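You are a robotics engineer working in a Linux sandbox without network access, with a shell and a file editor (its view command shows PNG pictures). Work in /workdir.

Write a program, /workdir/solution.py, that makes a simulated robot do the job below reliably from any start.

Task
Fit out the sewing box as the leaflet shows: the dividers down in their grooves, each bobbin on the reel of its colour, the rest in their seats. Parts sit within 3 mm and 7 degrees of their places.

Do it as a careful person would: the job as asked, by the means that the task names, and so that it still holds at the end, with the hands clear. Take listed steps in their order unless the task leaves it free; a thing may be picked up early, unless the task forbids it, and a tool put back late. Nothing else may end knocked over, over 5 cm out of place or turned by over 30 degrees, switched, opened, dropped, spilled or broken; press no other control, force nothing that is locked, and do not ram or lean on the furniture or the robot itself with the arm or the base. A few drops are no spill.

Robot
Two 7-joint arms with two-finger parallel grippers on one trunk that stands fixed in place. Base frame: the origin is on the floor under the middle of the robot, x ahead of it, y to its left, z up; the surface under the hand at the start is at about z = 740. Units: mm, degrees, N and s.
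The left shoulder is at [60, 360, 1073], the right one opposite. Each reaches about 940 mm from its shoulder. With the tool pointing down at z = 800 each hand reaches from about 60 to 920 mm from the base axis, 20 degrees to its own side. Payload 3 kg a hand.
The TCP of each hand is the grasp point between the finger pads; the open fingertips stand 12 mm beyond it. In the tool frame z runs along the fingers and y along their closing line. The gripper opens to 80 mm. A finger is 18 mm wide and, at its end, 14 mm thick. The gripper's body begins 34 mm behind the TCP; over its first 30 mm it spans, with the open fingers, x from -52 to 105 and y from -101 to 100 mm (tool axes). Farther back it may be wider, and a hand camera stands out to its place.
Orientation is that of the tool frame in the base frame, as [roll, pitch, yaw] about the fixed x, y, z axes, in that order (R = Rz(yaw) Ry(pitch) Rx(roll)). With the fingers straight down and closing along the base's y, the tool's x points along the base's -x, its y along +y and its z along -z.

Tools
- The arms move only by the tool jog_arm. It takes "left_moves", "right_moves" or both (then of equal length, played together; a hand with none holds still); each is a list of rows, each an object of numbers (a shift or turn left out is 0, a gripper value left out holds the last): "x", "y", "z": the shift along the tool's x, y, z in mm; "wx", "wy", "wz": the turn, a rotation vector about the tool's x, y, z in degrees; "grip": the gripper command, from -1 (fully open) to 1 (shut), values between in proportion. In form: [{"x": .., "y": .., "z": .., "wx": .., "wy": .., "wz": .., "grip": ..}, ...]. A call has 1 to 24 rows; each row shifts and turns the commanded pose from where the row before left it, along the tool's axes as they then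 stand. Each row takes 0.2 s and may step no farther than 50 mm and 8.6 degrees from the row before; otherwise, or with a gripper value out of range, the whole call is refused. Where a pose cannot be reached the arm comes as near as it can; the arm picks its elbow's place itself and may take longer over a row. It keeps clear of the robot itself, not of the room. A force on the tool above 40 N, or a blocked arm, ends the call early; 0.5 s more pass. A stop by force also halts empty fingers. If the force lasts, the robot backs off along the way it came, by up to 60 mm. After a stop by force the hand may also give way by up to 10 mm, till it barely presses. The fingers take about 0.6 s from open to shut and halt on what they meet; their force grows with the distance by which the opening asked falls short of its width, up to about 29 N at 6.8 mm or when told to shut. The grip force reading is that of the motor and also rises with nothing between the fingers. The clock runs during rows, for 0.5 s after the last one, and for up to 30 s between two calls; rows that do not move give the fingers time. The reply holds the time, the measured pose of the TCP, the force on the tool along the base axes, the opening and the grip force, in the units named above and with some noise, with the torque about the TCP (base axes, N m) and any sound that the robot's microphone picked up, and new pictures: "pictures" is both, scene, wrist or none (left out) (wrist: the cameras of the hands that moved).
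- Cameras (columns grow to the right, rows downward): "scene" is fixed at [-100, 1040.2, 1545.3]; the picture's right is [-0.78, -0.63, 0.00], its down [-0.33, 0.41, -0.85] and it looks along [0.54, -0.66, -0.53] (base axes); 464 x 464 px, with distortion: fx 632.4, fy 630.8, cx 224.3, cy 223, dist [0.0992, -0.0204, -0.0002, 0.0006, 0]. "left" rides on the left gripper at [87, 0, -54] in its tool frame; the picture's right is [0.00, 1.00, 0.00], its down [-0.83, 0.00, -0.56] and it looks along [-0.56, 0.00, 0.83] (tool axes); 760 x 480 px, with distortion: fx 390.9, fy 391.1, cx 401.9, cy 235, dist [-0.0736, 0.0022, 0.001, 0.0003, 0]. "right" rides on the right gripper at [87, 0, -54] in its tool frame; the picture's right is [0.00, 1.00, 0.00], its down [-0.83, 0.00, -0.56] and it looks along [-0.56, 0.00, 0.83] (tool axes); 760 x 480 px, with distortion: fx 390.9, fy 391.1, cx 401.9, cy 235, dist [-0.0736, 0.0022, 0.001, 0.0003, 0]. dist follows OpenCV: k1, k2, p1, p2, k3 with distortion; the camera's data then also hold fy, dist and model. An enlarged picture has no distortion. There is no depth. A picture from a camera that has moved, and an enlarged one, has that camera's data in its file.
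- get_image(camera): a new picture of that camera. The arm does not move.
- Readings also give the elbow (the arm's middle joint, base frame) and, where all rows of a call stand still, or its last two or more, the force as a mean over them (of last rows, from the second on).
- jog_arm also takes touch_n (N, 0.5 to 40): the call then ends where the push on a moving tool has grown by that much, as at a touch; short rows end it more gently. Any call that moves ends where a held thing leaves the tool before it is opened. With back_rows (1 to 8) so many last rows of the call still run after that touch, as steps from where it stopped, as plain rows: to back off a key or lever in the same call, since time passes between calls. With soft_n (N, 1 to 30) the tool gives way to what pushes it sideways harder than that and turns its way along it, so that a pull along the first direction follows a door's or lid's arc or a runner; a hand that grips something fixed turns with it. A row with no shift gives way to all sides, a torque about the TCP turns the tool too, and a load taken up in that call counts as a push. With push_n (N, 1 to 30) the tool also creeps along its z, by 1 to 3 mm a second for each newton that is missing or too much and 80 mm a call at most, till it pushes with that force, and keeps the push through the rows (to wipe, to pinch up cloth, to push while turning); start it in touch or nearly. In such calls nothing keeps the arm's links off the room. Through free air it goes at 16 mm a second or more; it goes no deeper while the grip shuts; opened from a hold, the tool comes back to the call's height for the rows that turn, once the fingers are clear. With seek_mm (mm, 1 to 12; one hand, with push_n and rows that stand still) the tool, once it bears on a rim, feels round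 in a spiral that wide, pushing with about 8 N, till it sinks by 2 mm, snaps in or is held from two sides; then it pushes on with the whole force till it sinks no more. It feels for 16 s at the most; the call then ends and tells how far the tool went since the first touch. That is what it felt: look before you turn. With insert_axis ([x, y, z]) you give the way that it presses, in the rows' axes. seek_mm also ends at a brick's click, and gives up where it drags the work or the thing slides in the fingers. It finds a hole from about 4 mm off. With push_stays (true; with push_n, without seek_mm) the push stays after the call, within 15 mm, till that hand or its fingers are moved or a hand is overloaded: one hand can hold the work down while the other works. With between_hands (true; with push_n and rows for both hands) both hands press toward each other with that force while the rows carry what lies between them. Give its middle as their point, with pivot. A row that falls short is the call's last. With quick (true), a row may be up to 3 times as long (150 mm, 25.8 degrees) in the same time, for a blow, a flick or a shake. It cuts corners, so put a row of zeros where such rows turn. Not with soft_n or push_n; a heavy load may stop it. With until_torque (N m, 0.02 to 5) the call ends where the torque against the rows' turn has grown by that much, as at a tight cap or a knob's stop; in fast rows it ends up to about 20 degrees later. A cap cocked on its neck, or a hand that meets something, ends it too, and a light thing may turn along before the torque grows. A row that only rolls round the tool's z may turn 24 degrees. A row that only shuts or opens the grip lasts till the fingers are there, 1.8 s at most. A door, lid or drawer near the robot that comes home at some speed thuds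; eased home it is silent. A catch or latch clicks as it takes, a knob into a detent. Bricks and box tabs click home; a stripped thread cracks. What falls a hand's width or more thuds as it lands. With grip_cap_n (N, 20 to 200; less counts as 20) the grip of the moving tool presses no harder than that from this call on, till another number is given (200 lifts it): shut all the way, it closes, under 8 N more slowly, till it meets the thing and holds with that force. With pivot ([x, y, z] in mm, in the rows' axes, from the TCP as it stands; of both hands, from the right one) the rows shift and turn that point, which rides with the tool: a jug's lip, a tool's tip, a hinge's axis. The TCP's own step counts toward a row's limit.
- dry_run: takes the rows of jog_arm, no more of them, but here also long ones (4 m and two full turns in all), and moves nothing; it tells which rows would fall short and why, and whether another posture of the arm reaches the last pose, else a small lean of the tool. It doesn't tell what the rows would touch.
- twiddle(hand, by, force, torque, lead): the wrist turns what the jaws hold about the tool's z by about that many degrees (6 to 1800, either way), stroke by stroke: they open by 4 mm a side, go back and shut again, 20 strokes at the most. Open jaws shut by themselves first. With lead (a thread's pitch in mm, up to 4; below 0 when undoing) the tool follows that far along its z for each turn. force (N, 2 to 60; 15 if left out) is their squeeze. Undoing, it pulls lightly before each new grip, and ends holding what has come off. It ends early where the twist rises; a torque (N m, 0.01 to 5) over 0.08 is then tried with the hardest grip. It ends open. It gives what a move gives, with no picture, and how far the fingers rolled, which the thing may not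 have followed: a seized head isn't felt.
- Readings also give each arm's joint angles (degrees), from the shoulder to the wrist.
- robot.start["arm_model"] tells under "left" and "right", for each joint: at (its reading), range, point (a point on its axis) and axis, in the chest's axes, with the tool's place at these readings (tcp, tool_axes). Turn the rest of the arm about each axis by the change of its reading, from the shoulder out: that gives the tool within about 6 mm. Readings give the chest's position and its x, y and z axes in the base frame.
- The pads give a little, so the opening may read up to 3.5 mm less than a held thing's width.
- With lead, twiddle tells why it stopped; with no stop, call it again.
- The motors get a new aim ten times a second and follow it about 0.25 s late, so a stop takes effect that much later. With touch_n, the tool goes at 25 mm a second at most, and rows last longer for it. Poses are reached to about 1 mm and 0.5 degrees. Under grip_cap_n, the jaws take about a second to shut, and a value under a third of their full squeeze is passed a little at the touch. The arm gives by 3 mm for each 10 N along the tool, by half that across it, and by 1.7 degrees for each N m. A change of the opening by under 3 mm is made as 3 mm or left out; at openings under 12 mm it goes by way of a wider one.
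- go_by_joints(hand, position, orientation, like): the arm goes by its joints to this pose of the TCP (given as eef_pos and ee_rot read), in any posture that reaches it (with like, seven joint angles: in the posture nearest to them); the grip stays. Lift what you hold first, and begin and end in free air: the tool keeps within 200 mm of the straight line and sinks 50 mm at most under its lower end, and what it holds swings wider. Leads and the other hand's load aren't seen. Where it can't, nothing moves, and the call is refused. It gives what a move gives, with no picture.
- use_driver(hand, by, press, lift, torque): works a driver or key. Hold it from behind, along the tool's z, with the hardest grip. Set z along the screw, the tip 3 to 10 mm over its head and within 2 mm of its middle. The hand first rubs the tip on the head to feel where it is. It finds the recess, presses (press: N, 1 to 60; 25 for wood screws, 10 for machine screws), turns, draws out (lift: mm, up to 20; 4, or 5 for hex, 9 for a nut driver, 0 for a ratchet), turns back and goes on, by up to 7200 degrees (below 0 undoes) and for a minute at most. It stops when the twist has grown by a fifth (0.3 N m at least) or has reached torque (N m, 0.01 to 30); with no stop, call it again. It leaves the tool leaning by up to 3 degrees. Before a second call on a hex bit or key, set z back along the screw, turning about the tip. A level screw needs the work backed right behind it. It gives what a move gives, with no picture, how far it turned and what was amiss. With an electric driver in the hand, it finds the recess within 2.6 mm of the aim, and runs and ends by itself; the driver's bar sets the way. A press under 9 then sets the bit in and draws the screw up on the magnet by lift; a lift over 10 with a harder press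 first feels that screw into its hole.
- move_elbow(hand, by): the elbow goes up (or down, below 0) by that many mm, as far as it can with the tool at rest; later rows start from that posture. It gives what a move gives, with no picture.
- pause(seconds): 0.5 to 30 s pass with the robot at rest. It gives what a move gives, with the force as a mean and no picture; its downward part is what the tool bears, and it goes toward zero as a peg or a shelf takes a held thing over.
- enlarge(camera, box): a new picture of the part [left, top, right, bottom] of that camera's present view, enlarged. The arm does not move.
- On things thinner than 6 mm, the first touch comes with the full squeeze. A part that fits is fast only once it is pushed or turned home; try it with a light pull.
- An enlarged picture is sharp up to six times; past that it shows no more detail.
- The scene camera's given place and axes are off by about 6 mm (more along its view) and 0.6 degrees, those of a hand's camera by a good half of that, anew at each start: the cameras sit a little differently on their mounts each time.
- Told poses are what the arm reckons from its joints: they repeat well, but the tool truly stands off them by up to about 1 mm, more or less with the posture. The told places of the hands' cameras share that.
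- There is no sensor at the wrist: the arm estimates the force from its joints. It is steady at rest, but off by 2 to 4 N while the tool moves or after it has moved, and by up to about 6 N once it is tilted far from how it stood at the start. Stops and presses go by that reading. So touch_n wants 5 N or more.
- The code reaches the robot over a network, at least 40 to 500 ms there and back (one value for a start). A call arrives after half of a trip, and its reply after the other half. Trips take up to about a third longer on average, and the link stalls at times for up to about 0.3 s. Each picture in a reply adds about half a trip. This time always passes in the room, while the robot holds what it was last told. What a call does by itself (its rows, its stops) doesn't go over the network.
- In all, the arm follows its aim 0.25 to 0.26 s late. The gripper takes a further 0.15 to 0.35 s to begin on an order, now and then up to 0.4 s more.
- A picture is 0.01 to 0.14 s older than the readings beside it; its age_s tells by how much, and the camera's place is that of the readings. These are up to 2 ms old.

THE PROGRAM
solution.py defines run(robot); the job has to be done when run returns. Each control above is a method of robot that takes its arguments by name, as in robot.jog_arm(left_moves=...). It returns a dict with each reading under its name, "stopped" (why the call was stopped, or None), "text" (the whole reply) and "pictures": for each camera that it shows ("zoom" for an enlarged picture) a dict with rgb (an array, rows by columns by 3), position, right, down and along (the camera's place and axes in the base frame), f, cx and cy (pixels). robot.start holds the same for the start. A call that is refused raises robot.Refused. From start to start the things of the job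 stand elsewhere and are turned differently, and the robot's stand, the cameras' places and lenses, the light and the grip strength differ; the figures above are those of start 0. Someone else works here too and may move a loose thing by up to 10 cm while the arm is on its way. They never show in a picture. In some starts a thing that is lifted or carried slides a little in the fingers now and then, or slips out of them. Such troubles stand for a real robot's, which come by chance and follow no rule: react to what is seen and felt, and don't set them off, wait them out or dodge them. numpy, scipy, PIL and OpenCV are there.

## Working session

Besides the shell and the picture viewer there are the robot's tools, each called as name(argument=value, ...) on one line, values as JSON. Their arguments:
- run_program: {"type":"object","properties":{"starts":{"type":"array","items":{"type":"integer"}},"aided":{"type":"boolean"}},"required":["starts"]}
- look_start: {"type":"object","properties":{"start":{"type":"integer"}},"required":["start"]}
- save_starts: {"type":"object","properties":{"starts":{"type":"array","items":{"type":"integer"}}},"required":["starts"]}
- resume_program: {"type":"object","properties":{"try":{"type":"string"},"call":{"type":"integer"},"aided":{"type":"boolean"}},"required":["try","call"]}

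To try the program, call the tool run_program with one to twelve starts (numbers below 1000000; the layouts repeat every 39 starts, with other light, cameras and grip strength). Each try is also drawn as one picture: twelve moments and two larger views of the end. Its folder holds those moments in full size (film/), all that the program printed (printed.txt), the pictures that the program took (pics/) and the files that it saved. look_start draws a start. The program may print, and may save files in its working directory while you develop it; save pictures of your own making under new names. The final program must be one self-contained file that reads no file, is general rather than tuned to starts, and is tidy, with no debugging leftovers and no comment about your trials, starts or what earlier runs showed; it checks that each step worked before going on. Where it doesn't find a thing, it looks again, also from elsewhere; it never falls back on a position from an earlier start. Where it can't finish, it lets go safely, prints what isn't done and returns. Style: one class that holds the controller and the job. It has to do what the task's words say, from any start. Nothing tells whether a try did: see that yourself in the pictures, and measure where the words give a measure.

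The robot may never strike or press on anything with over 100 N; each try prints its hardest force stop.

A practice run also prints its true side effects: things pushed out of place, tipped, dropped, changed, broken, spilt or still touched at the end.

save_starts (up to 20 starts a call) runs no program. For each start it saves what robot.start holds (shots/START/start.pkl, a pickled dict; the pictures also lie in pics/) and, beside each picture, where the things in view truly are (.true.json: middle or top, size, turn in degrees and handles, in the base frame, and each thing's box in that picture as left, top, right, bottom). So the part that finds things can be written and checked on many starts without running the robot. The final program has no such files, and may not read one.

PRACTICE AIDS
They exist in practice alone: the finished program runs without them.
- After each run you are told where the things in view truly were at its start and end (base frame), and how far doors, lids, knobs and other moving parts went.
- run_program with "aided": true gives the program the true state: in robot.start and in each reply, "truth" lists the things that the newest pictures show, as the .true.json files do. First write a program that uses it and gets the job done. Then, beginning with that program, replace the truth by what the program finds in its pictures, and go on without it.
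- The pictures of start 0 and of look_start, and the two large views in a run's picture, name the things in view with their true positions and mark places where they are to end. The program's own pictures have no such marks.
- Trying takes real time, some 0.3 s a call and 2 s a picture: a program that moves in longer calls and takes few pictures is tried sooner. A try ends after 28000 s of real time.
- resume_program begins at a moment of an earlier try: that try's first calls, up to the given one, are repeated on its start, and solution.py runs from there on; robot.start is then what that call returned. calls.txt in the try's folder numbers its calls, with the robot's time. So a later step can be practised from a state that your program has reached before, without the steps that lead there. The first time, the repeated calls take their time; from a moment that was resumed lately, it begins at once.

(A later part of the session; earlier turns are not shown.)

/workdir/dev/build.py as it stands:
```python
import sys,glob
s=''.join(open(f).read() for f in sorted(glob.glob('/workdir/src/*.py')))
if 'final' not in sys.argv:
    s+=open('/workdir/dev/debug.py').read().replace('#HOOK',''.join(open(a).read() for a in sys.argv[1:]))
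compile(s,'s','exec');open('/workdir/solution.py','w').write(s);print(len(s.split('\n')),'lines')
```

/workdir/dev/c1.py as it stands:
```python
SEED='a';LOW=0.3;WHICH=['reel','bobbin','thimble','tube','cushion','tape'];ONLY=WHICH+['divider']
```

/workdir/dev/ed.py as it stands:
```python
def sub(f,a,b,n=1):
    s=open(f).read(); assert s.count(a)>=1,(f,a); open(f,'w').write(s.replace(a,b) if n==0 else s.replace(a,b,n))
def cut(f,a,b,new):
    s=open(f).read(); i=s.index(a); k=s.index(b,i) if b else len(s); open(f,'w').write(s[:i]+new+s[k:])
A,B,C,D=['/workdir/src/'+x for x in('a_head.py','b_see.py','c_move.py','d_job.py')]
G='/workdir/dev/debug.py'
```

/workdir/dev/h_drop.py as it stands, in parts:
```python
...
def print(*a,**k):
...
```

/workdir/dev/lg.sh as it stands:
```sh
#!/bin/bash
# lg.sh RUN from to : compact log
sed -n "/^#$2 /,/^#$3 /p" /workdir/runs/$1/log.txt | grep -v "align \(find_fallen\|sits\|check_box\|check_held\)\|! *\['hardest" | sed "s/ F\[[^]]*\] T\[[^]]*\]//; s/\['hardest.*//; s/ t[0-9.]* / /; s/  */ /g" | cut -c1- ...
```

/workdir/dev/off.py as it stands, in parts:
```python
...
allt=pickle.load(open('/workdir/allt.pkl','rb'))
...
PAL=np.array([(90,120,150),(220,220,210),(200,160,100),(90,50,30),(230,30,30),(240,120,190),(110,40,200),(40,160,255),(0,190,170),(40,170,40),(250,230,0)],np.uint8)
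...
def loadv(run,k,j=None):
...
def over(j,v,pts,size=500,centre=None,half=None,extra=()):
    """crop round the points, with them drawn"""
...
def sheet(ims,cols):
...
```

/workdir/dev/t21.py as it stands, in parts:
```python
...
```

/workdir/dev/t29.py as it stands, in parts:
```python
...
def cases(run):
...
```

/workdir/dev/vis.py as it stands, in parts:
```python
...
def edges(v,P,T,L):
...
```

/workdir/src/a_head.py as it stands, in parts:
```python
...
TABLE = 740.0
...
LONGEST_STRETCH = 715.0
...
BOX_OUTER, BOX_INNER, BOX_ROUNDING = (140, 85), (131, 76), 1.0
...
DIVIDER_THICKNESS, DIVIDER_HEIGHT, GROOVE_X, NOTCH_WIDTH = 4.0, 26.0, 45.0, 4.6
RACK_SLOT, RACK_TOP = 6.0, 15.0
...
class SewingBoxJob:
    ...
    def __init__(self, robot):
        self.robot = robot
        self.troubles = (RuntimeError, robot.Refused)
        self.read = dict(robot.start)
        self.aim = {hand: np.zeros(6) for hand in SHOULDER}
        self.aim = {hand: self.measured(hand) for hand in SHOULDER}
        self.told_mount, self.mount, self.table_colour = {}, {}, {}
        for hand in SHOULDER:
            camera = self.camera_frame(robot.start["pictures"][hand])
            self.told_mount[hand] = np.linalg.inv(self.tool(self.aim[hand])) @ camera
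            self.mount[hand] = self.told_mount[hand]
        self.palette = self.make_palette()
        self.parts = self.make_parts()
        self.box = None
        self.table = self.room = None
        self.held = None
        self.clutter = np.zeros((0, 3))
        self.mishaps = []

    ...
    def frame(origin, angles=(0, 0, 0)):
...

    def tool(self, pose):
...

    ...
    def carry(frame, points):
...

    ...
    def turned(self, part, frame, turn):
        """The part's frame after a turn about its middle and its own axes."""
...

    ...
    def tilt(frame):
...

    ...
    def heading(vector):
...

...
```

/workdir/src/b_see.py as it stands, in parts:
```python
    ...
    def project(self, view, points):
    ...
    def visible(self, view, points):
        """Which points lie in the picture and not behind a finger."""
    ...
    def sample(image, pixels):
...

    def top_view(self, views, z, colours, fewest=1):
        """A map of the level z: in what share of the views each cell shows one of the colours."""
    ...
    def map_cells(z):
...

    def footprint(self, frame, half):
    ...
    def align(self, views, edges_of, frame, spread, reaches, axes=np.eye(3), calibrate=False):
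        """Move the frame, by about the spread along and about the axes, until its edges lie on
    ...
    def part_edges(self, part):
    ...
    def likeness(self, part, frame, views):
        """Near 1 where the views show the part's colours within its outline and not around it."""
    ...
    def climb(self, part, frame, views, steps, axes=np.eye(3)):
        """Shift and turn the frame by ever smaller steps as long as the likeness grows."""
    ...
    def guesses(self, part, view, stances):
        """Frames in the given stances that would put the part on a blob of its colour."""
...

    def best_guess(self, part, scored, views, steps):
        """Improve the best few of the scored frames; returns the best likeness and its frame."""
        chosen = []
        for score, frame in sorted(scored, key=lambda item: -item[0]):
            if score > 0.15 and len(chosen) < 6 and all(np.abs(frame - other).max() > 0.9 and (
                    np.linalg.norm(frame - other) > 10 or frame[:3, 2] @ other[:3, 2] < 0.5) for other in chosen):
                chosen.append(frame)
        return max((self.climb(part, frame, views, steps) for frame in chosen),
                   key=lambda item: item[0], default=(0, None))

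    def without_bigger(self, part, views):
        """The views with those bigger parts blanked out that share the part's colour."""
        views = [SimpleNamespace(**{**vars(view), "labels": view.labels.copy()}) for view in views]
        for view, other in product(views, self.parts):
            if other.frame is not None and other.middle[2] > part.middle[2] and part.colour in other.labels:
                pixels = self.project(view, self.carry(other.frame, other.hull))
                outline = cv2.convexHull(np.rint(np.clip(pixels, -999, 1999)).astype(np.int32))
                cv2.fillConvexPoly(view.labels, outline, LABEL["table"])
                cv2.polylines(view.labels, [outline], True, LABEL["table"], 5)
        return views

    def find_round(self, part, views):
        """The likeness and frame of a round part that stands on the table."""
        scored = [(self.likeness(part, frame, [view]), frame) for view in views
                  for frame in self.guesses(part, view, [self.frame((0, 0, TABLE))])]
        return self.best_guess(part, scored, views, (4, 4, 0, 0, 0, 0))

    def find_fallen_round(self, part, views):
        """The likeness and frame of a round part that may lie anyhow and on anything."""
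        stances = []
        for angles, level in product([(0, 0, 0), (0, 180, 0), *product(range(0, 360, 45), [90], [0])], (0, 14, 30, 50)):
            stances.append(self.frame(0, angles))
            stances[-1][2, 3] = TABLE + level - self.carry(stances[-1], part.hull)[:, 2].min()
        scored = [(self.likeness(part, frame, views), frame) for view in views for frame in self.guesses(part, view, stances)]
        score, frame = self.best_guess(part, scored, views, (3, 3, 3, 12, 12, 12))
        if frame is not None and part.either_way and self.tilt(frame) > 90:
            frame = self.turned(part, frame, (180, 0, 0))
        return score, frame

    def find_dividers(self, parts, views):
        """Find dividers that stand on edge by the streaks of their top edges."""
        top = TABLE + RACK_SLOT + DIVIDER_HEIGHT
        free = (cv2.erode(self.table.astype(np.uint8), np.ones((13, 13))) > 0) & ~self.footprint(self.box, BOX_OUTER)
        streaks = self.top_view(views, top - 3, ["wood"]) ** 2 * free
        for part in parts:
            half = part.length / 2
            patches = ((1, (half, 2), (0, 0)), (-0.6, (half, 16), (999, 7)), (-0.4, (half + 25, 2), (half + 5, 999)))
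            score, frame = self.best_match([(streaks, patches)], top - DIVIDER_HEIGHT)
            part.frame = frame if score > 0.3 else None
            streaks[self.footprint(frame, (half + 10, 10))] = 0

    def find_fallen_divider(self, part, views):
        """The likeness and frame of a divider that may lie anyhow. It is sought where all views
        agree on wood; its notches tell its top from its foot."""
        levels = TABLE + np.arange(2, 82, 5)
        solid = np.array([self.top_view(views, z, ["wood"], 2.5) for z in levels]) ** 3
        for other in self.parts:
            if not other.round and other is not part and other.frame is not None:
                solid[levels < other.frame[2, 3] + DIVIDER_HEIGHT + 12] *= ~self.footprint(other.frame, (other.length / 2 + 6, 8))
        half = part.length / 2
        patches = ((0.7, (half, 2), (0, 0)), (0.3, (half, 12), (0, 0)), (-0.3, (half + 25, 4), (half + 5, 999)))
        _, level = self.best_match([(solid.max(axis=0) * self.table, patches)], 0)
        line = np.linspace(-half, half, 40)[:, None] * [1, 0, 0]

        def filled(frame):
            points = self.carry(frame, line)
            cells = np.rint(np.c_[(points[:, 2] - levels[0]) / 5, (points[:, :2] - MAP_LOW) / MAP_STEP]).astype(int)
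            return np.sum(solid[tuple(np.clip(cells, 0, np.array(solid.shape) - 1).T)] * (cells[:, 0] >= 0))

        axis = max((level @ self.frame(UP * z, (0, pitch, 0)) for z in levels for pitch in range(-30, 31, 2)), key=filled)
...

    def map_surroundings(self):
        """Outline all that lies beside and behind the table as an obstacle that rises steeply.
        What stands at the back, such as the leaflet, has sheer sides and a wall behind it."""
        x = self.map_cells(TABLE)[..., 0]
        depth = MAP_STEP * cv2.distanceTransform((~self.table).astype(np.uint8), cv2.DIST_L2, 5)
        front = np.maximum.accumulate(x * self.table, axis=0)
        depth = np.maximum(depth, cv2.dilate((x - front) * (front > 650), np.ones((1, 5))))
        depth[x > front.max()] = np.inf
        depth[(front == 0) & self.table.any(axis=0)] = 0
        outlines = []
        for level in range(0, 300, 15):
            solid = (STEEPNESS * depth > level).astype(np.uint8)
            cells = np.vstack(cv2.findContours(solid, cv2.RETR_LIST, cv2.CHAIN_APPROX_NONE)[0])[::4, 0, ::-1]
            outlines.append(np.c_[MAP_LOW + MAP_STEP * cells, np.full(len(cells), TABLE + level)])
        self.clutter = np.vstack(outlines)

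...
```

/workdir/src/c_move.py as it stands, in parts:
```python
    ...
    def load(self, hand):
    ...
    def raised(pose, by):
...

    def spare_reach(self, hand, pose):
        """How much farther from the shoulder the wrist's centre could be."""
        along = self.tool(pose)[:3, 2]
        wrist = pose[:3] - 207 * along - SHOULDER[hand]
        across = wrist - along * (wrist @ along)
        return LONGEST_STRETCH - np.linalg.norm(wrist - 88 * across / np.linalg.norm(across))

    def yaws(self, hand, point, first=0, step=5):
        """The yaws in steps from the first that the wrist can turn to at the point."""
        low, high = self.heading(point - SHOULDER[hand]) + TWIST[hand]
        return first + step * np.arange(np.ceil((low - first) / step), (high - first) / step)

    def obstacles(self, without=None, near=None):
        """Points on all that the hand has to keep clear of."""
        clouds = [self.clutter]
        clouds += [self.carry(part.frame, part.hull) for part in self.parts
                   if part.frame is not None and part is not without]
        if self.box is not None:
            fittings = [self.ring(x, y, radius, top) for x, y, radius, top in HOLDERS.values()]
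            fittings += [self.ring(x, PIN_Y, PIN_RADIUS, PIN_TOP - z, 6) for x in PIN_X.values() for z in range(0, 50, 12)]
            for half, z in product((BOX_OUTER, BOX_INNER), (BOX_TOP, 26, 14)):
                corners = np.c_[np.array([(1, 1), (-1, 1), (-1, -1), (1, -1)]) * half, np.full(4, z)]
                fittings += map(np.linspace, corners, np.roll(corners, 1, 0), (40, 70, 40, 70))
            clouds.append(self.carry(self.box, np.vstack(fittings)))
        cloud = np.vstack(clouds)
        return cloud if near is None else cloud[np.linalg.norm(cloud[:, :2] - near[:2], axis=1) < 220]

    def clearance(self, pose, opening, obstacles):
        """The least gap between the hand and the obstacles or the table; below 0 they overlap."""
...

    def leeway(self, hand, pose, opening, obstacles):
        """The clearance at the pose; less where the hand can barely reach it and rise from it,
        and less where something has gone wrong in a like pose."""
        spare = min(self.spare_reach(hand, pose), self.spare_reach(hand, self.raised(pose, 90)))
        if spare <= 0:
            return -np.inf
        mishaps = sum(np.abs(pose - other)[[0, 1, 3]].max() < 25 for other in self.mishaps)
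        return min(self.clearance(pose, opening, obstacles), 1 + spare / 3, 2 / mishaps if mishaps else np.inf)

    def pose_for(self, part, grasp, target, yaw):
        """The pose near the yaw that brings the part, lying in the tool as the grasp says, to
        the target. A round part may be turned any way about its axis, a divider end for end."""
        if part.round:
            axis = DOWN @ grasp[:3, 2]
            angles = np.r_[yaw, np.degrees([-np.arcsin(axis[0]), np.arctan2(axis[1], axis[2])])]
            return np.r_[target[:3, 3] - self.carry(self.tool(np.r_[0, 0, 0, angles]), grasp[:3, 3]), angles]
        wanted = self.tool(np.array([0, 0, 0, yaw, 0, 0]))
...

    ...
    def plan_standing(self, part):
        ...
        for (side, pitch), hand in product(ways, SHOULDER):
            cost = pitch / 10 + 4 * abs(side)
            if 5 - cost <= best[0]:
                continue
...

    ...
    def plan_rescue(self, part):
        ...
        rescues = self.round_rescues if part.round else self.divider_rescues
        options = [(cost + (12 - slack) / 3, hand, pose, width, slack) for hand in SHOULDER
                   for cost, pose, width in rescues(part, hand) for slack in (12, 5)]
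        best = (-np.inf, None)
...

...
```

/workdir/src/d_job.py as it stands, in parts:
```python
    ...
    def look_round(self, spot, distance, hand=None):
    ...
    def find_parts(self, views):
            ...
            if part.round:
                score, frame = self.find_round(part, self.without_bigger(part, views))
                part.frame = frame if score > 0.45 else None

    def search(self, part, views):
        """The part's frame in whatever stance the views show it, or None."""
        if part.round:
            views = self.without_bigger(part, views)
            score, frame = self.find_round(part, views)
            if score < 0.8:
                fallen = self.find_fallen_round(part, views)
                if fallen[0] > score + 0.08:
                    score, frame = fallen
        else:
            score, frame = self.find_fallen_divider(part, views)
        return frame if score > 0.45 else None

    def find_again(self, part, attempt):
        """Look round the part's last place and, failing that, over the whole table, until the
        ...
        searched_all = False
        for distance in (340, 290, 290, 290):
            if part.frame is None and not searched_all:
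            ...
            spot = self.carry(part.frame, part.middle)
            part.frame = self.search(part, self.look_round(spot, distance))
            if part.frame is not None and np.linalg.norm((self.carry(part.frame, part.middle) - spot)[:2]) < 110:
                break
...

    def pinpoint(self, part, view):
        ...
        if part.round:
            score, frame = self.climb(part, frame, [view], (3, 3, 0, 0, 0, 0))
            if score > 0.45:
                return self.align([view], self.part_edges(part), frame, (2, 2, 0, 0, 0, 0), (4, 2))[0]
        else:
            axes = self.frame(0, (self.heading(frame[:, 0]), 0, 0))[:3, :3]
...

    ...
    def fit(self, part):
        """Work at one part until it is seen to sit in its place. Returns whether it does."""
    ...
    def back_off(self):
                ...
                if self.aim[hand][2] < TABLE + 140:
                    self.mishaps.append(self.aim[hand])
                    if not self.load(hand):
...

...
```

```bash
cd /workdir && cp -r src src_v5 && PYTHONPATH=dev python3 - <<'E'
from ed import *
cut(C,'    def spare_reach(','    def yaws(','''    def wrist(self, hand, pose):
        """Where the centre of the arm's wrist is at the pose."""
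        along = self.tool(pose)[:3, 2]
        arm = pose[:3] - 207 * along - SHOULDER[hand]
        across = arm - along * (arm @ along)
        return SHOULDER[hand] + arm - 88 * across / np.linalg.norm(across)

    def spare_reach(self, hand, pose):
        return LONGEST_STRETCH - np.linalg.norm(self.wrist(hand, pose) - SHOULDER[hand])

''')
sub(C,'near[:2], axis=1) < 220]','near[:2], axis=1) < 320]')
cut(C,'    def leeway(','    def pose_for(','''    def leeway(self, hand, pose, opening, obstacles):
        """The hand's clearance at the pose. It counts for less where the arm can barely reach
        the pose and rise from it, where the wrist comes near something or the arm near the
        trunk, and where something has gone wrong for this hand before."""
        spare = min(self.spare_reach(hand, pose), self.spare_reach(hand, self.raised(pose, 90)))
        if spare <= 0:
            return -np.inf
        wrist = self.wrist(hand, pose)
        wrist_room = np.linalg.norm(obstacles - wrist, axis=1).min(initial=wrist[2] - TABLE)
        trunk_room = np.linalg.norm(np.linspace(SHOULDER[hand], pose[:3], 20)[:, :2], axis=1).min()
        mishaps = sum(1 if abs(pose[3] - other[3]) < 25 else 0.4 for other in self.mishaps[hand]
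                      if np.linalg.norm((pose - other)[:2]) < 30)
        return min(self.clearance(pose, opening, obstacles), 1 + spare / 3, (wrist_room - 65) / 10,
                   (trunk_room - 220) / 5, 2 / mishaps if mishaps else np.inf)

''')
sub(A,'self.mishaps = []','self.mishaps = {hand: [] for hand in SHOULDER}')
sub(D,'self.mishaps.append(','self.mishaps[hand].append(')
sub(C,'''            cost = pitch / 10 + 4 * abs(side)
''','''            cost = pitch / 10 + 4 * abs(side) + np.linalg.norm(part.frame[:3, 3] - SHOULDER[hand]) / 2000
''')
sub(C,'''        options = [(cost + (12 - slack) / 3, hand, pose, width, slack) for hand in SHOULDER
                   for cost, pose, width in rescues(part, hand) for slack in (12, 5)]''','''        options = [(cost + (12 - slack) / 3 + np.linalg.norm(pose[:3] - SHOULDER[hand]) / 2000, hand, pose, width, slack)
                   for hand in SHOULDER for cost, pose, width in rescues(part, hand) for slack in (12, 5)]''')
E
cd dev; (timeout 500 python3 t21.py | cut -c1-260) & (timeout 500 python3 t29.py 030_start20 029_start5 > /tmp/t29.txt); wait; cat /tmp/t29.txt
```

```text
5; 8834; 1.2; blue bobbin r[887. -94. 160.  46.] o0 c8 r4
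8; 7600; 1.3; yellow reel r[ 911. -151.  170.   46.] o0 c22 r11; yellow bobbin r[ 910. -151.  170.   46.] o0 c8 r7
38; 7147; 1.5
35; 9549; 1.1
34; 10471; 1.1; red reel l[ 844.   13. -170.   38.] o0 c18 r17
3; 10191; 1.1
14; 8589; 1.2
13; 8254; 1.3
17; 6573; 1.7; tape measure r[ 923. -190.  200.   46.] o0 c1 r6
12; 7634; 1.4; red reel r[ 821. -111.  200.   20.] o0 c7 r55; yellow bobbin r[ 895. -162.  200.   30.] o-22 c6 r13
2; 7273; 1.5
0; 8136; 1.2
9; 6703; 1.0
4; 7893; 1.1
18; 9180; 1.1; red bobbin l[ 809.   35. -210.   10.] o0 c6 r9
11; 9318; 1.1
7; 8272; 1.3
16; 8579; 1.3
15; 9239; 1.2
10; 8324; 1.4
6; 6997; 1.2
1; 7448; 1.6
start20 113 red reel true [444. -31. 760.] 0 -> (array([ 1., -0.,  0.]), 0) 0.1 s
start20 138 yellow reel true [558.   6. 754.] 90 -> (array([-0.2, -0.5, -0.5]), 84) 5.1 s
start20 157 yellow reel true [536.  19. 760.] 0 -> (array([0.8, 0. , 0. ]), 0) 0.3 s
start20 184 green reel true [ 598. -149.  760.] 0 -> (array([ 0.1, -0.9,  0. ]), 0) 0.5 s
start20 207 blue reel true [ 373. -291.  760.] 0 -> (array([-0.5, -0.2,  0. ]), 0) 4.2 s
start20 328 blue reel true [ 402. -117.  754.] 90 -> (array([ 0.7,  0. , -1.2]), 84) 4.6 s
start20 343 blue reel true [ 439. -111.  760.] 0 -> (array([-0.4,  0.4,  0. ]), 0) 3.5 s
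start20 371 purple reel true [510. -10. 754.] 90 -> (array([-0.2, -0.2, -1.2]), 87) 5.3 s
start20 391 purple reel true [520.  18. 760.] 0 -> (array([0.6, 0.4, 0. ]), 0) 0.3 s
start20 417 red bobbin true [614. -51. 746.] 0 -> (array([-0.4, -0.7, -0.1]), 0) 0.1 s
start20 446 yellow bobbin true [ 688. -110.  746.] 0 -> (array([ 0.9, -0.6, -0.1]), 0) 0.1 s
start20 471 green bobbin true [683. 108. 746.] 0 -> (array([ 0. ,  0.4, -0.1]), 0) 0.0 s
start20 484 green bobbin true [658. 125. 746.] 0 -> (array([0. , 1.5, 4.3]), 61) 1.9 s
start20 497 green bobbin true [720. 132. 746.] 180 -> (array([ 0.2,  0.3, -0.1]), 0) 0.1 s
start20 527 blue bobbin true [478.  65. 746.] 0 -> (array([-0.9, -1.1,  5.8]), 67) 1.8 s
start20 541 blue bobbin true [484.  21. 750.] 90 -> (array([ 0. , -0.2,  1.1]), 88) 1.7 s
start20 556 blue bobbin true [502.  18. 746.] 0 -> (array([-0.1,  0.5, -0.1]), 0) 0.0 s
start20 580 purple bobbin true [681.  46. 750.] 90 -> (array([ 2.8, -1.7, -4.1]), 0) 0.1 s
start20 762 thimble true None None -> (array([ 337., -212.,  744.]), 74) 2.4 s
start20 785 thimble true None None -> (array([653.,  61., 752.]), 0) 0.3 s
start20 811 needle tube true [528. -24. 749.] 89 -> (array([-0.6, -0.1, -0.3]), 91) 4.8 s
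start20 825 needle tube true [500.   1. 772.] 0 -> (array([ 0.7, -0.6,  0. ]), 0) 0.1 s
start20 850 pincushion true None None -> (array([420., -40., 762.]), 0) 4.8 s
start20 875 tape measure true [612.  56. 750.] 0 -> (array([0.4, 0. , 0. ]), 0) 0.1 s
_start5 165 green bobbin true [592. 266. 750.] 90 -> (array([-0.5,  0. ,  0.3]), 89) 1.7 s
```

```bash
cd /workdir/dev && cat > t31.py <<'E'
from t29 import *
def snap(j,p,f):
    m=j.carry(f,p.middle);out=[]
    for nm,ang in(('up',(0,0,0)),('dn',(0,180,0)),('ly',(j.heading(f[:,2]),90,0))):
        g=j.frame(m,ang)@j.frame(-p.middle);out.append((nm,g))
    return out+[('fr',f)]
for run in sys.argv[1:]:
    seen=None
    for name,ks,c,t in cases(run):
        if seen is not None and c is not None and name==seen[0] and np.abs(c-seen[1]).max()<2: continue
        seen=(name,c) if c is not None else None
        if not('bobbin' in name or 'thimble' in name or t not in(0,)): continue
        j,v=loadv(run,ks[0]);vs=[v]+[loadv(run,k,j)[1] for k in ks[1:]];p=j.P[name];vs=j.without_bigger(p,vs)
        s,f=j.find_fallen_round(p,vs);print(ks[0],name,t,'free',round(s,2),round(j.tilt(f)),end=': ')
        for nm,g in snap(j,p,f):
            if nm=='dn' and p.either_way: continue
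            ax=j.frame(0,(j.heading(g[:,2]),0,0))[:3,:3];tu={'up':(0,0,0),'dn':(0,0,0),'ly':(0,0,12),'fr':(8,8,8)}[nm]
            g=j.climb(p,g,vs,(2,2,2,*tu),ax)[1]
            g,met=j.align(vs,j.part_edges(p),g,(2,2,2,*tu),(4,3,2),ax)
            print(nm,'%.2f+%.2f'%(j.likeness(p,g,vs),met),round(j.tilt(g)),'z%.1f'%(j.carry(g,p.hull)[:,2].min()-740),end=' | ')
        print()
E
python3 t31.py 030_start20 029_start5
```

```text
138 yellow reel 90 free 0.93 84: up 0.52+0.36 0 z-2.9 | ly 0.92+0.91 90 z-0.6 | fr 0.92+0.91 90 z-0.7 | 
328 blue reel 90 free 0.97 84: up 0.51+0.28 0 z-7.1 | ly 0.96+0.96 90 z-0.9 | fr 0.96+0.95 90 z-1.1 | 
371 purple reel 90 free 0.99 87: up 0.45+0.29 0 z-9.1 | ly 0.98+0.95 90 z-0.4 | fr 0.98+0.93 90 z-0.4 | 
417 red bobbin 0 free 0.94 71: up 0.92+0.96 0 z-1.3 | ly 0.84+0.38 90 z-4.5 | fr 0.91+0.78 63 z-6.5 | 
446 yellow bobbin 0 free 0.94 13: up 0.92+0.91 0 z-0.8 | ly 0.85+0.42 90 z-3.8 | fr 0.93+0.90 2 z-1.2 | 
471 green bobbin 0 free 0.98 12: up 0.97+0.93 0 z-0.8 | ly 0.69+0.47 90 z-2.2 | fr 0.98+0.94 2 z-1.2 | 
484 green bobbin 0 free 0.71 61: up 0.58+0.71 0 z-0.7 | ly 0.60+0.40 90 z-1.8 | fr 0.68+0.47 67 z-2.1 | 
497 green bobbin 180 free 1.0 12: up 0.98+0.93 0 z-0.4 | ly 0.78+0.39 90 z-2.4 | fr 0.98+0.92 3 z-0.8 | 
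527 blue bobbin 0 free 0.7 67: up 0.60+0.73 0 z-0.2 | ly 0.59+0.41 90 z-1.2 | fr 0.68+0.47 70 z-0.3 | 
541 blue bobbin 90 free 0.93 88: up 0.72+0.31 0 z1.2 | ly 0.91+0.93 90 z-0.2 | fr 0.91+0.93 89 z-0.2 | 
556 blue bobbin 0 free 0.98 0: up 0.98+0.83 0 z-0.4 | ly 0.77+0.44 90 z-1.8 | fr 0.98+0.83 3 z-0.9 | 
580 purple bobbin 90 free 0.92 86: up 0.78+0.51 0 z3.8 | ly 0.89+0.88 90 z-0.5 | fr 0.88+0.89 91 z-0.6 | 
762 thimble None free 0.75 74: up 0.20+0.27 0 z11.2 | dn 0.28+0.35 180 z-12.1 | ly 0.38+0.39 90 z-5.8 | fr 0.60+0.45 75 z-0.5 | 
785 thimble None free 0.86 17: up 0.84+0.81 0 z21.3 | dn 0.16+0.51 180 z-3.4 | ly 0.35+0.29 90 z0.8 | fr 0.81+0.78 7 z20.2 | 
811 needle tube 89 free 0.98 91: up 0.22+0.27 0 z-18.0 | dn 0.28+0.17 180 z-16.1 | ly 0.97+0.92 90 z0.0 | fr 0.97+0.93 89 z0.2 | 
850 pincushion None free 0.71 0: up 0.70+0.92 0 z-1.4 | dn 0.20+0.48 180 z10.7 | ly 0.39+0.42 90 z-5.8 | fr 0.70+0.94 1 z-1.5 | 
165 green bobbin 90 free 0.54 89: up 0.35+0.31 0 z3.2 | ly 0.53+0.59 90 z-1.3 | fr 0.53+0.60 90 z-1.3 | 
```

```bash
cd /workdir/dev && cat > t32.py <<'E'
from t29 import *
ims=[]
for ks,c in(((762,763,764),(337,-212,748)),((785,786,787),(653,61,752))):
  row=[];row2=[]
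  for k in ks:
    j,v=loadv('030_start20',k);u=j.project(v,np.array([c],float))[0]
    row.append(over(j,v,np.array([c],float)+[0,0,60],250,u,35));v.rgb=PAL[v.labels];row2.append(over(j,v,np.array([c],float)+[0,0,60],250,u,35))
  ims+=row+row2
sheet(ims,6)
E
ls ../runs/030_start20/v7[5-9]*.pkl | tr '\n' ' '; python3 t32.py; cd ..; dev/lg.sh 030_start20 746 797 | grep -v "^#"
```

```text
../runs/030_start20/v757.pkl ../runs/030_start20/v758.pkl ../runs/030_start20/v759.pkl ../runs/030_start20/v760.pkl ../runs/030_start20/v762.pkl ../runs/030_start20/v763.pkl ../runs/030_start20/v764.pkl ../runs/030_start20/v772.pkl ../runs/030_start20/v774.pkl ../runs/030_start20/v775.pkl ../runs/030_start20/v776.pkl ../runs/030_start20/v778.pkl ../runs/030_start20/v779.pkl ../runs/030_start20/v780.pkl ../runs/030_start20/v782.pkl ../runs/030_start20/v783.pkl ../runs/030_start20/v784.pkl ../runs/030_start20/v785.pkl ../runs/030_start20/v786.pkl ../runs/030_start20/v787.pkl ../runs/030_start20/v788.pkl ../runs/030_start20/v793.pkl ../runs/030_start20/v797.pkl ../runs/030_start20/v799.pkl  purple bobbin False 376 s
===== thimble 746
 align pinpoint [-0.6 0.53 0. 0. 0. 0. ] 0.97
 take thimble left [697.09 30.98 759. -30. -0. 0. ] 33.0
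 DROP thimble 0.33
 found thimble [ 337. -212. 744.] tilt 74
 take thimble left [ 333.29 -213.1 752.97 -160. 0. 0. ] 31
 found thimble [653. 61. 752.] tilt 0
 align pinpoint [ 0.31 -0.1 0. 0. 0. 0. ] 0.93
 take thimble left [652.55 59.96 759. -90. -0. 0. ] 33.0
 fit True [ 0.23 -0.03 -0.24 -0.09 -0.18 0. ]
 ! row 13 (left hand): touch 
 insert 0.1 from [ 0.05 0.06 18.51 -0.09 0.2 -125.13] to [ 0.16 -0.36 0.11 -0.03 0.09 -125.13]
```

View /workdir/pics/a.png

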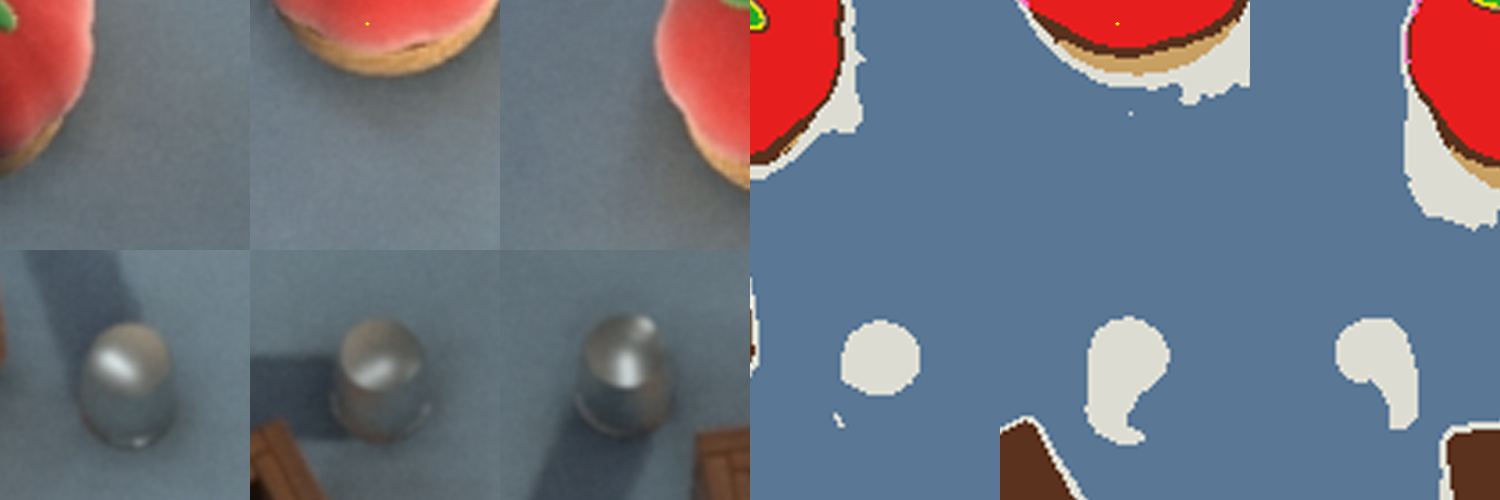

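```bash
cd /workdir/dev && cat t24.py; cat > t33.py <<'E'
from off import *
run='030_start20';ks=sorted(int(f[-7:-4]) for f in glob.glob(f'/workdir/runs/{run}/v*.pkl'))[:8]
j,v=loadv(run,ks[0]);vs=[v]+[loadv(run,k,j)[1] for k in ks[1:]]
st,j.table,j.room,j.clutter=pickle.load(open(sorted(glob.glob(f'/workdir/runs/{run}/s[0-9]*.pkl'))[0],'rb'));j.box=st['box'];j.mount=st['mount']
top=TABLE+RACK_SLOT+DIVIDER_HEIGHT;s=j.top_view(vs,top-3,['wood'])**2
cells=j.map_cells(top-3);im=np.zeros((*cells.shape[:2],3));n=np.zeros(cells.shape[:2])
for v in vs:
    se=j.visible(v,cells);im+=j.sample(v.rgb,j.project(v,cells))*se[...,None];n+=se
im=(im/np.maximum(n,1)[...,None]).astype(np.uint8)
b=np.stack([s*255,j.table*100,n*30],-1).astype(np.uint8)
Image.fromarray(cv2.resize(np.hstack([im[::-1,::-1],b[::-1,::-1]]),None,fx=1.5,fy=1.5)).save('/workdir/pics/a.png')
print({k:v[0][:2,3].round() for k,v in st['parts'].items() if 'div' in k})
c=np.array([t['centre'] for s in allt for t in (allt[s].values() if isinstance(allt[s],dict) else allt[s]) if isinstance(t,dict) and 'divider' in t.get('name','') ]) if 0 else None
print(type(allt),type(allt[0]),str(allt[0])[:400])
E
python3 t33.py
```

```text
from off import *
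import re
def survey_views(run):
    s=sorted(glob.glob(f'/workdir/runs/{run}/s[0-9]*.pkl'))[0];st,table,room,clutter=pickle.load(open(s,'rb'))
    ks=sorted(int(f[-7:-4]) for f in glob.glob(f'/workdir/runs/{run}/v*.pkl'));ks=[k for k in ks if k<=int(s[-7:-4])]
    j,_=loadv(run,ks[-1]);j.mount=st['mount'];j.box=st['box']
    return j,[loadv(run,k,j)[1] for k in ks]
if __name__=='__main__':
  for run in sys.argv[1:]:
    run=run.split('/')[-1];j,vs=survey_views(run);vs=vs[:8];T=allt[int(run.split('start')[1])%39];out=[]
    for p in j.parts: p.frame=None
    for p in sorted(j.parts,key=lambda p:-p.middle[2]):
        if not p.round: continue
        sc,f=j.find_round(p,j.without_bigger(p,vs));p.frame=f if sc>.45 else None
        t=[v for k,v in (T.items() if isinstance(T,dict) else [(x['name'],x) for x in T]) if all(w in k for w in p.name.split())]
        e=np.linalg.norm(f[:2,3]-np.array(t[0]['middle'] if 'middle' in t[0] else t[0]['centre'])[:2]) if t and f is not None else -1
        if sc<.65 or e>4: out.append(f'{p.name} {sc:.2f} e{e:.0f} {None if f is None else f[:2,3].round()}')
    print(run,out,flush=True)
{'long divider': array([ 445., -518.]), 'first short divider': array([630., 340.]), 'second short divider': array([635., 375.])}
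<class 'dict'> <class 'dict'> {'sewing box': {'name': 'sewing box', 'centre': [471.0, 194.0, 774.0], 'size': [280.0, 170.0, 68.0], 'yaw': -35.0, 'tilt': 0, 'foot_top_z': [740.0, 808.0], 'box': [642, -36, 820, 178]}, 'long divider': {'name': 'long divider', 'centre': [693.0, 483.0, 759.0], 'size': [269.0, 4.0, 26.0], 'yaw': 4.0, 'tilt': 0, 'foot_top_z': [746.0, 772.0]}, 'short divider[695.0, 447.0, 759.0]': {'name': 'short divi
```

View /workdir/pics/a.png

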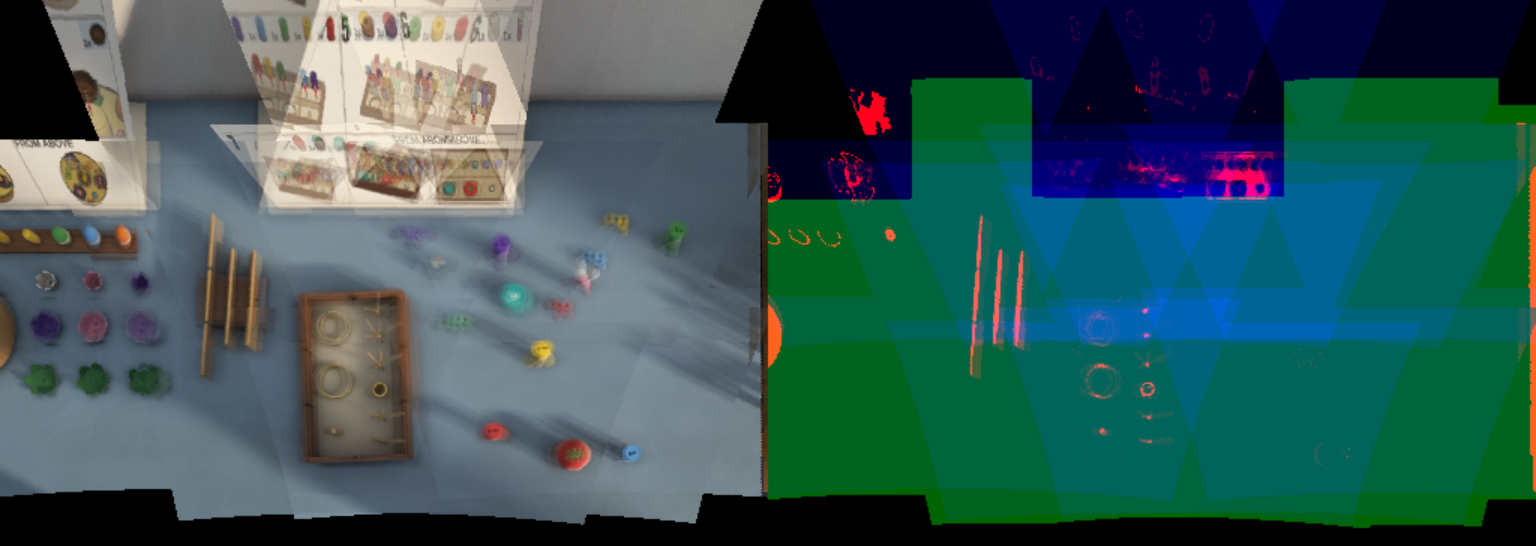

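```bash
cd /workdir/dev && python3 -c "
from off import *
c=np.array([v['centre']+[v['yaw']] for s in allt for k,v in allt[s].items() if 'divider' in k]);print(c.min(0),c.max(0))
c=np.array([v['centre'] for s in allt for k,v in allt[s].items() if 'divider' not in k and 'box' not in k and 'rack' not in k and 'leaf' not in k]);print(c.min(0),c.max(0))
c=np.array([v['centre'] for s in allt for k,v in allt[s].items() if 'box' in k]);print(c.min(0),c.max(0))
print({k for s in allt for k in allt[s] if '[' not in k})"
```

```text
[463. 253. 759. -30.] [739. 587. 759.  31.]
[ 307. -396.  746.] [928. 463. 772.]
[449.  52. 774.] [702. 308. 774.]
{'sewing box', 'red cotton reel', 'blue bobbin', 'purple cotton reel', 'needle tube', 'round tape measure', 'green bobbin', 'yellow cotton reel', 'yellow bobbin', 'long divider', 'blue cotton reel', 'red bobbin', 'green cotton reel', 'purple bobbin'}
```

```bash
cd /workdir && PYTHONPATH=dev python3 - <<'E'
from ed import *
sub(B,'''        free = (cv2.erode(self.table.astype(np.uint8), np.ones((13, 13))) > 0) & ~self.footprint(self.box, BOX_OUTER)
        streaks = self.top_view(views, top - 3, ["wood"]) ** 2 * free
''','''        streaks = self.top_view(views, top - 3, ["wood"]) ** 2 * self.inland() * ~self.footprint(self.box, BOX_OUTER)
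''')
sub(B,'solid.max(axis=0) * self.table,','solid.max(axis=0) * self.inland(),')
sub(B,'''    def map_surroundings(self):''','''    def inland(self):
        """The map of the table without its wooden edge."""
        return cv2.erode(self.table.astype(np.uint8), np.ones((13, 13)), borderValue=0) > 0

    def map_surroundings(self):''')
cut(B,'    def best_guess(','    def without_bigger(','''    def best_guesses(self, part, scored, views, steps):
        """Improve the best few of the scored frames; returns them with their likeness, best first."""
        chosen = []
        for score, frame in sorted(scored, key=lambda item: -item[0]):
            if score > 0.15 and len(chosen) < 6 and all(np.abs(frame - other).max() > 0.9 and (
                    np.linalg.norm(frame - other) > 10 or frame[:3, 2] @ other[:3, 2] < 0.5) for other in chosen):
                chosen.append(frame)
        return sorted((self.climb(part, frame, views, steps) for frame in chosen), key=lambda item: -item[0])

    def refine(self, part, frame, views, steps):
        """Fit the frame by colours, then by edges. Returns how well both agree, up to 2, and the frame."""
        frame = self.climb(part, frame, views, steps)[1]
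        frame, met = self.align(views, self.part_edges(part), frame, steps, (4, 3, 2))
        return met + self.likeness(part, frame, views), frame

''')
cut(B,'    def find_round(','    def find_dividers(','''    def find_round(self, part, views):
        """The agreement and frame of a round part that stands on the table."""
        scored = [(self.likeness(part, frame, [view]), frame) for view in views
                  for frame in self.guesses(part, view, [self.frame((0, 0, TABLE))])]
        fits = [self.refine(part, frame, views, (2, 2, 0, 0, 0, 0))
                for _, frame in self.best_guesses(part, scored, views, (4, 4, 0, 0, 0, 0))[:2]]
        return max(fits, key=lambda item: item[0], default=(0, None))

    def find_fallen_round(self, part, views):
        """The agreement and frame of a round part that may lie anyhow and on anything. It more
        likely rests on an end or on its side than leans."""
        stances = []
        for angles, level in product([(0, 0, 0), (0, 180, 0), *product(range(0, 360, 45), [90], [0])], (0, 14, 30, 50)):
            stances.append(self.frame(0, angles))
            stances[-1][2, 3] = TABLE + level - self.carry(stances[-1], part.hull)[:, 2].min()
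        scored = [(self.likeness(part, frame, views), frame) for view in views for frame in self.guesses(part, view, stances)]
        fits = []
        for _, frame in self.best_guesses(part, scored, views, (3, 3, 3, 12, 12, 12))[:3]:
            agreement, frame = self.refine(part, frame, views, (2, 2, 2, 8, 8, 8))
            fits.append((agreement - 0.12, frame))
            for pitch in (0, 90, 180)[:3 - part.either_way]:
                level = self.frame(self.carry(frame, part.middle), (self.heading(frame[:, 2]), pitch, 0))
                fits.append(self.refine(part, level @ self.frame(-part.middle), views, (2, 2, 2, 0, 0, 12 * (pitch == 90))))
        fits = [fit for fit in fits if self.carry(fit[1], part.hull)[:, 2].min() > TABLE - 4]
        agreement, frame = max(fits, key=lambda item: item[0], default=(0, None))
        if frame is not None and part.either_way and self.tilt(frame) > 90:
            frame = self.turned(part, frame, (180, 0, 0))
        return agreement, frame

''')
sub(B,'''        """The likeness and frame of a divider that may lie anyhow.''','''        """The likeness and frame of a divider that may lie anyhow.''')
sub(D,'''                score, frame = self.find_round(part, self.without_bigger(part, views))
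                part.frame = frame if score > 0.45 else None''','''                agreement, frame = self.find_round(part, self.without_bigger(part, views))
                part.frame = frame if agreement > 0.9 else None''')
cut(D,'    def search(','    def find_again(','''    def search(self, part, views):
        """The part's frame in whatever stance the views show it, or None."""
        if not part.round:
            likeness, frame = self.find_fallen_divider(part, views)
            return frame if likeness > 0.45 else None
        views = self.without_bigger(part, views)
        agreement, frame = self.find_round(part, views)
        if agreement < 1.55:
            fallen = self.find_fallen_round(part, views)
            if fallen[0] > agreement + 0.1:
                agreement, frame = fallen
        return frame if agreement > 0.9 else None

''')
sub(D,'''        for distance in (340, 290, 290, 290):''','''        for look in range(5):''')
sub(D,'''            part.frame = self.search(part, self.look_round(spot, distance))
            if part.frame is not None and np.linalg.norm((self.carry(part.frame, part.middle) - spot)[:2]) < 110:''','''            part.frame = self.search(part, self.look_round(spot, 340 if look == 0 else 250 if part.round else 300))
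            if look and part.frame is not None and np.linalg.norm((self.carry(part.frame, part.middle) - spot)[:2]) < 70:''')
sub(D,'''            score, frame = self.climb(part, frame, [view], (3, 3, 0, 0, 0, 0))
            if score > 0.45:
                return self.align([view], self.part_edges(part), frame, (2, 2, 0, 0, 0, 0), (4, 2))[0]
''','''            likeness, frame = self.climb(part, frame, [view], (3, 3, 0, 0, 0, 0))
            frame, met = self.align([view], self.part_edges(part), frame, (2, 2, 0, 0, 0, 0), (4, 2))
            if likeness > 0.45 and met > (0.6 if part.either_way else 0.4):
                return frame
''')
E
cd dev; sed -i 's/if sc>.45/if sc>.9/; s/if sc<.65 or/if sc<1.4 or/' t24.py; (timeout 560 python3 t24.py ../runs/028* ../runs/030* ../runs/016* ../runs/019* | cut -c1-260) & (timeout 560 python3 t29.py 030_start20 029_start5 > /tmp/t29.txt); wait; cat /tmp/t29.txt
```

```text
028_start13 ['pincushion 1.34 e-1 [ 521. -146.]']
028_start14 []
028_start3 []
028_start34 []
028_start35 []
028_start38 ['pincushion 1.39 e-1 [ 657. -145.]']
028_start5 []
028_start8 []
030_start20 []
016_start10 []
016_start11 ['needle tube 1.28 e1 [755.  87.]', 'pincushion 1.30 e-1 [ 458. -197.]']
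016_start12 []
016_start13 ['pincushion 1.37 e-1 [ 521. -145.]']
016_start15 ['pincushion 1.35 e-1 [634. -84.]']
016_start16 []
016_start17 ['pincushion 1.39 e-1 [545. -89.]']
016_start7 []
016_start8 ['blue bobbin 1.39 e0 [475.  52.]']
016_start9 []
019_start11 ['needle tube 1.24 e1 [755.  87.]', 'pincushion 1.31 e-1 [ 458. -197.]']
019_start18 ['pincushion 1.30 e-1 [ 735. -160.]', 'blue bobbin 1.25 e1 [497. 157.]']
019_start4 ['pincushion 1.25 e-1 [519.  19.]', 'yellow bobbin 1.40 e1 [699. -46.]']
019_start9 []
start20 113 red reel true [444. -31. 760.] 0 -> (array([0.2, 0.1, 0. ]), 0) 0.2 s
start20 138 yellow reel true [558.   6. 754.] 90 -> (array([ 0.2, -0.4, -1.1]), 90) 7.5 s
start20 157 yellow reel true [536.  19. 760.] 0 -> (array([0.5, 0.1, 0. ]), 0) 0.5 s
start20 184 green reel true [ 598. -149.  760.] 0 -> (array([ 0.4, -0.6,  0. ]), 0) 0.7 s
start20 207 blue reel true [ 373. -291.  760.] 0 -> (array([-0.6,  0.1,  0. ]), 0) 6.7 s
start20 328 blue reel true [ 402. -117.  754.] 90 -> (array([ 0.2, -0.2, -1.4]), 90) 7.4 s
start20 343 blue reel true [ 439. -111.  760.] 0 -> (array([-0. , -0.2,  0. ]), 0) 0.6 s
start20 371 purple reel true [510. -10. 754.] 90 -> (array([-0.1,  0.2, -0.9]), 90) 7.6 s
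start20 391 purple reel true [520.  18. 760.] 0 -> (array([0.2, 0.7, 0. ]), 0) 0.5 s
start20 417 red bobbin true [614. -51. 746.] 0 -> (array([ 0.2, -0.7, -0.1]), 0) 0.1 s
start20 446 yellow bobbin true [ 688. -110.  746.] 0 -> (array([ 0.6, -0.7, -0.1]), 0) 0.2 s
start20 471 green bobbin true [683. 108. 746.] 0 -> (array([-0. ,  0.7, -0.1]), 0) 0.1 s
start20 484 green bobbin true [658. 125. 746.] 0 -> (array([-0.2,  0.3, -0.1]), 0) 3.5 s
start20 497 green bobbin true [720. 132. 746.] 180 -> (array([ 0.4,  0.7, -0.1]), 0) 0.2 s
start20 527 blue bobbin true [478.  65. 746.] 0 -> (array([ 0.1,  0.4, -0.1]), 0) 3.5 s
start20 541 blue bobbin true [484.  21. 750.] 90 -> (array([-0.4, -0.2,  0.2]), 90) 2.9 s
start20 556 blue bobbin true [502.  18. 746.] 0 -> (array([-0. ,  0.7, -0.1]), 0) 0.1 s
start20 580 purple bobbin true [681.  46. 750.] 90 -> (array([ 0.2,  0.5, -0.3]), 90) 3.7 s
start20 762 thimble true None None -> (array([ 338., -213.,  745.]), 75) 4.1 s
start20 785 thimble true None None -> (array([653.,  60., 752.]), 0) 0.4 s
start20 811 needle tube true [528. -24. 749.] 89 -> (array([-0.4, -0.1, -0.3]), 90) 6.8 s
start20 825 needle tube true [500.   1. 772.] 0 -> (array([ 0.5, -0.1,  0. ]), 0) 0.1 s
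start20 850 pincushion true None None -> (array([420., -41., 761.]), 0) 6.8 s
start20 875 tape measure true [612.  56. 750.] 0 -> (array([-0.8,  1.1,  0. ]), 0) 4.7 s
_start5 165 green bobbin true [592. 266. 750.] 90 -> (array([-0.4,  0. , -1.1]), 90) 2.3 s
```

```bash
cd /workdir && echo "SEED='b';LOW=0.7;WHICH=['reel','bobbin','thimble','tube','cushion','tape'];ONLY=WHICH+['divider']" > dev/c1.py && python3 dev/build.py dev/h_drop.py dev/c1.py
```

```text
1626 lines
```

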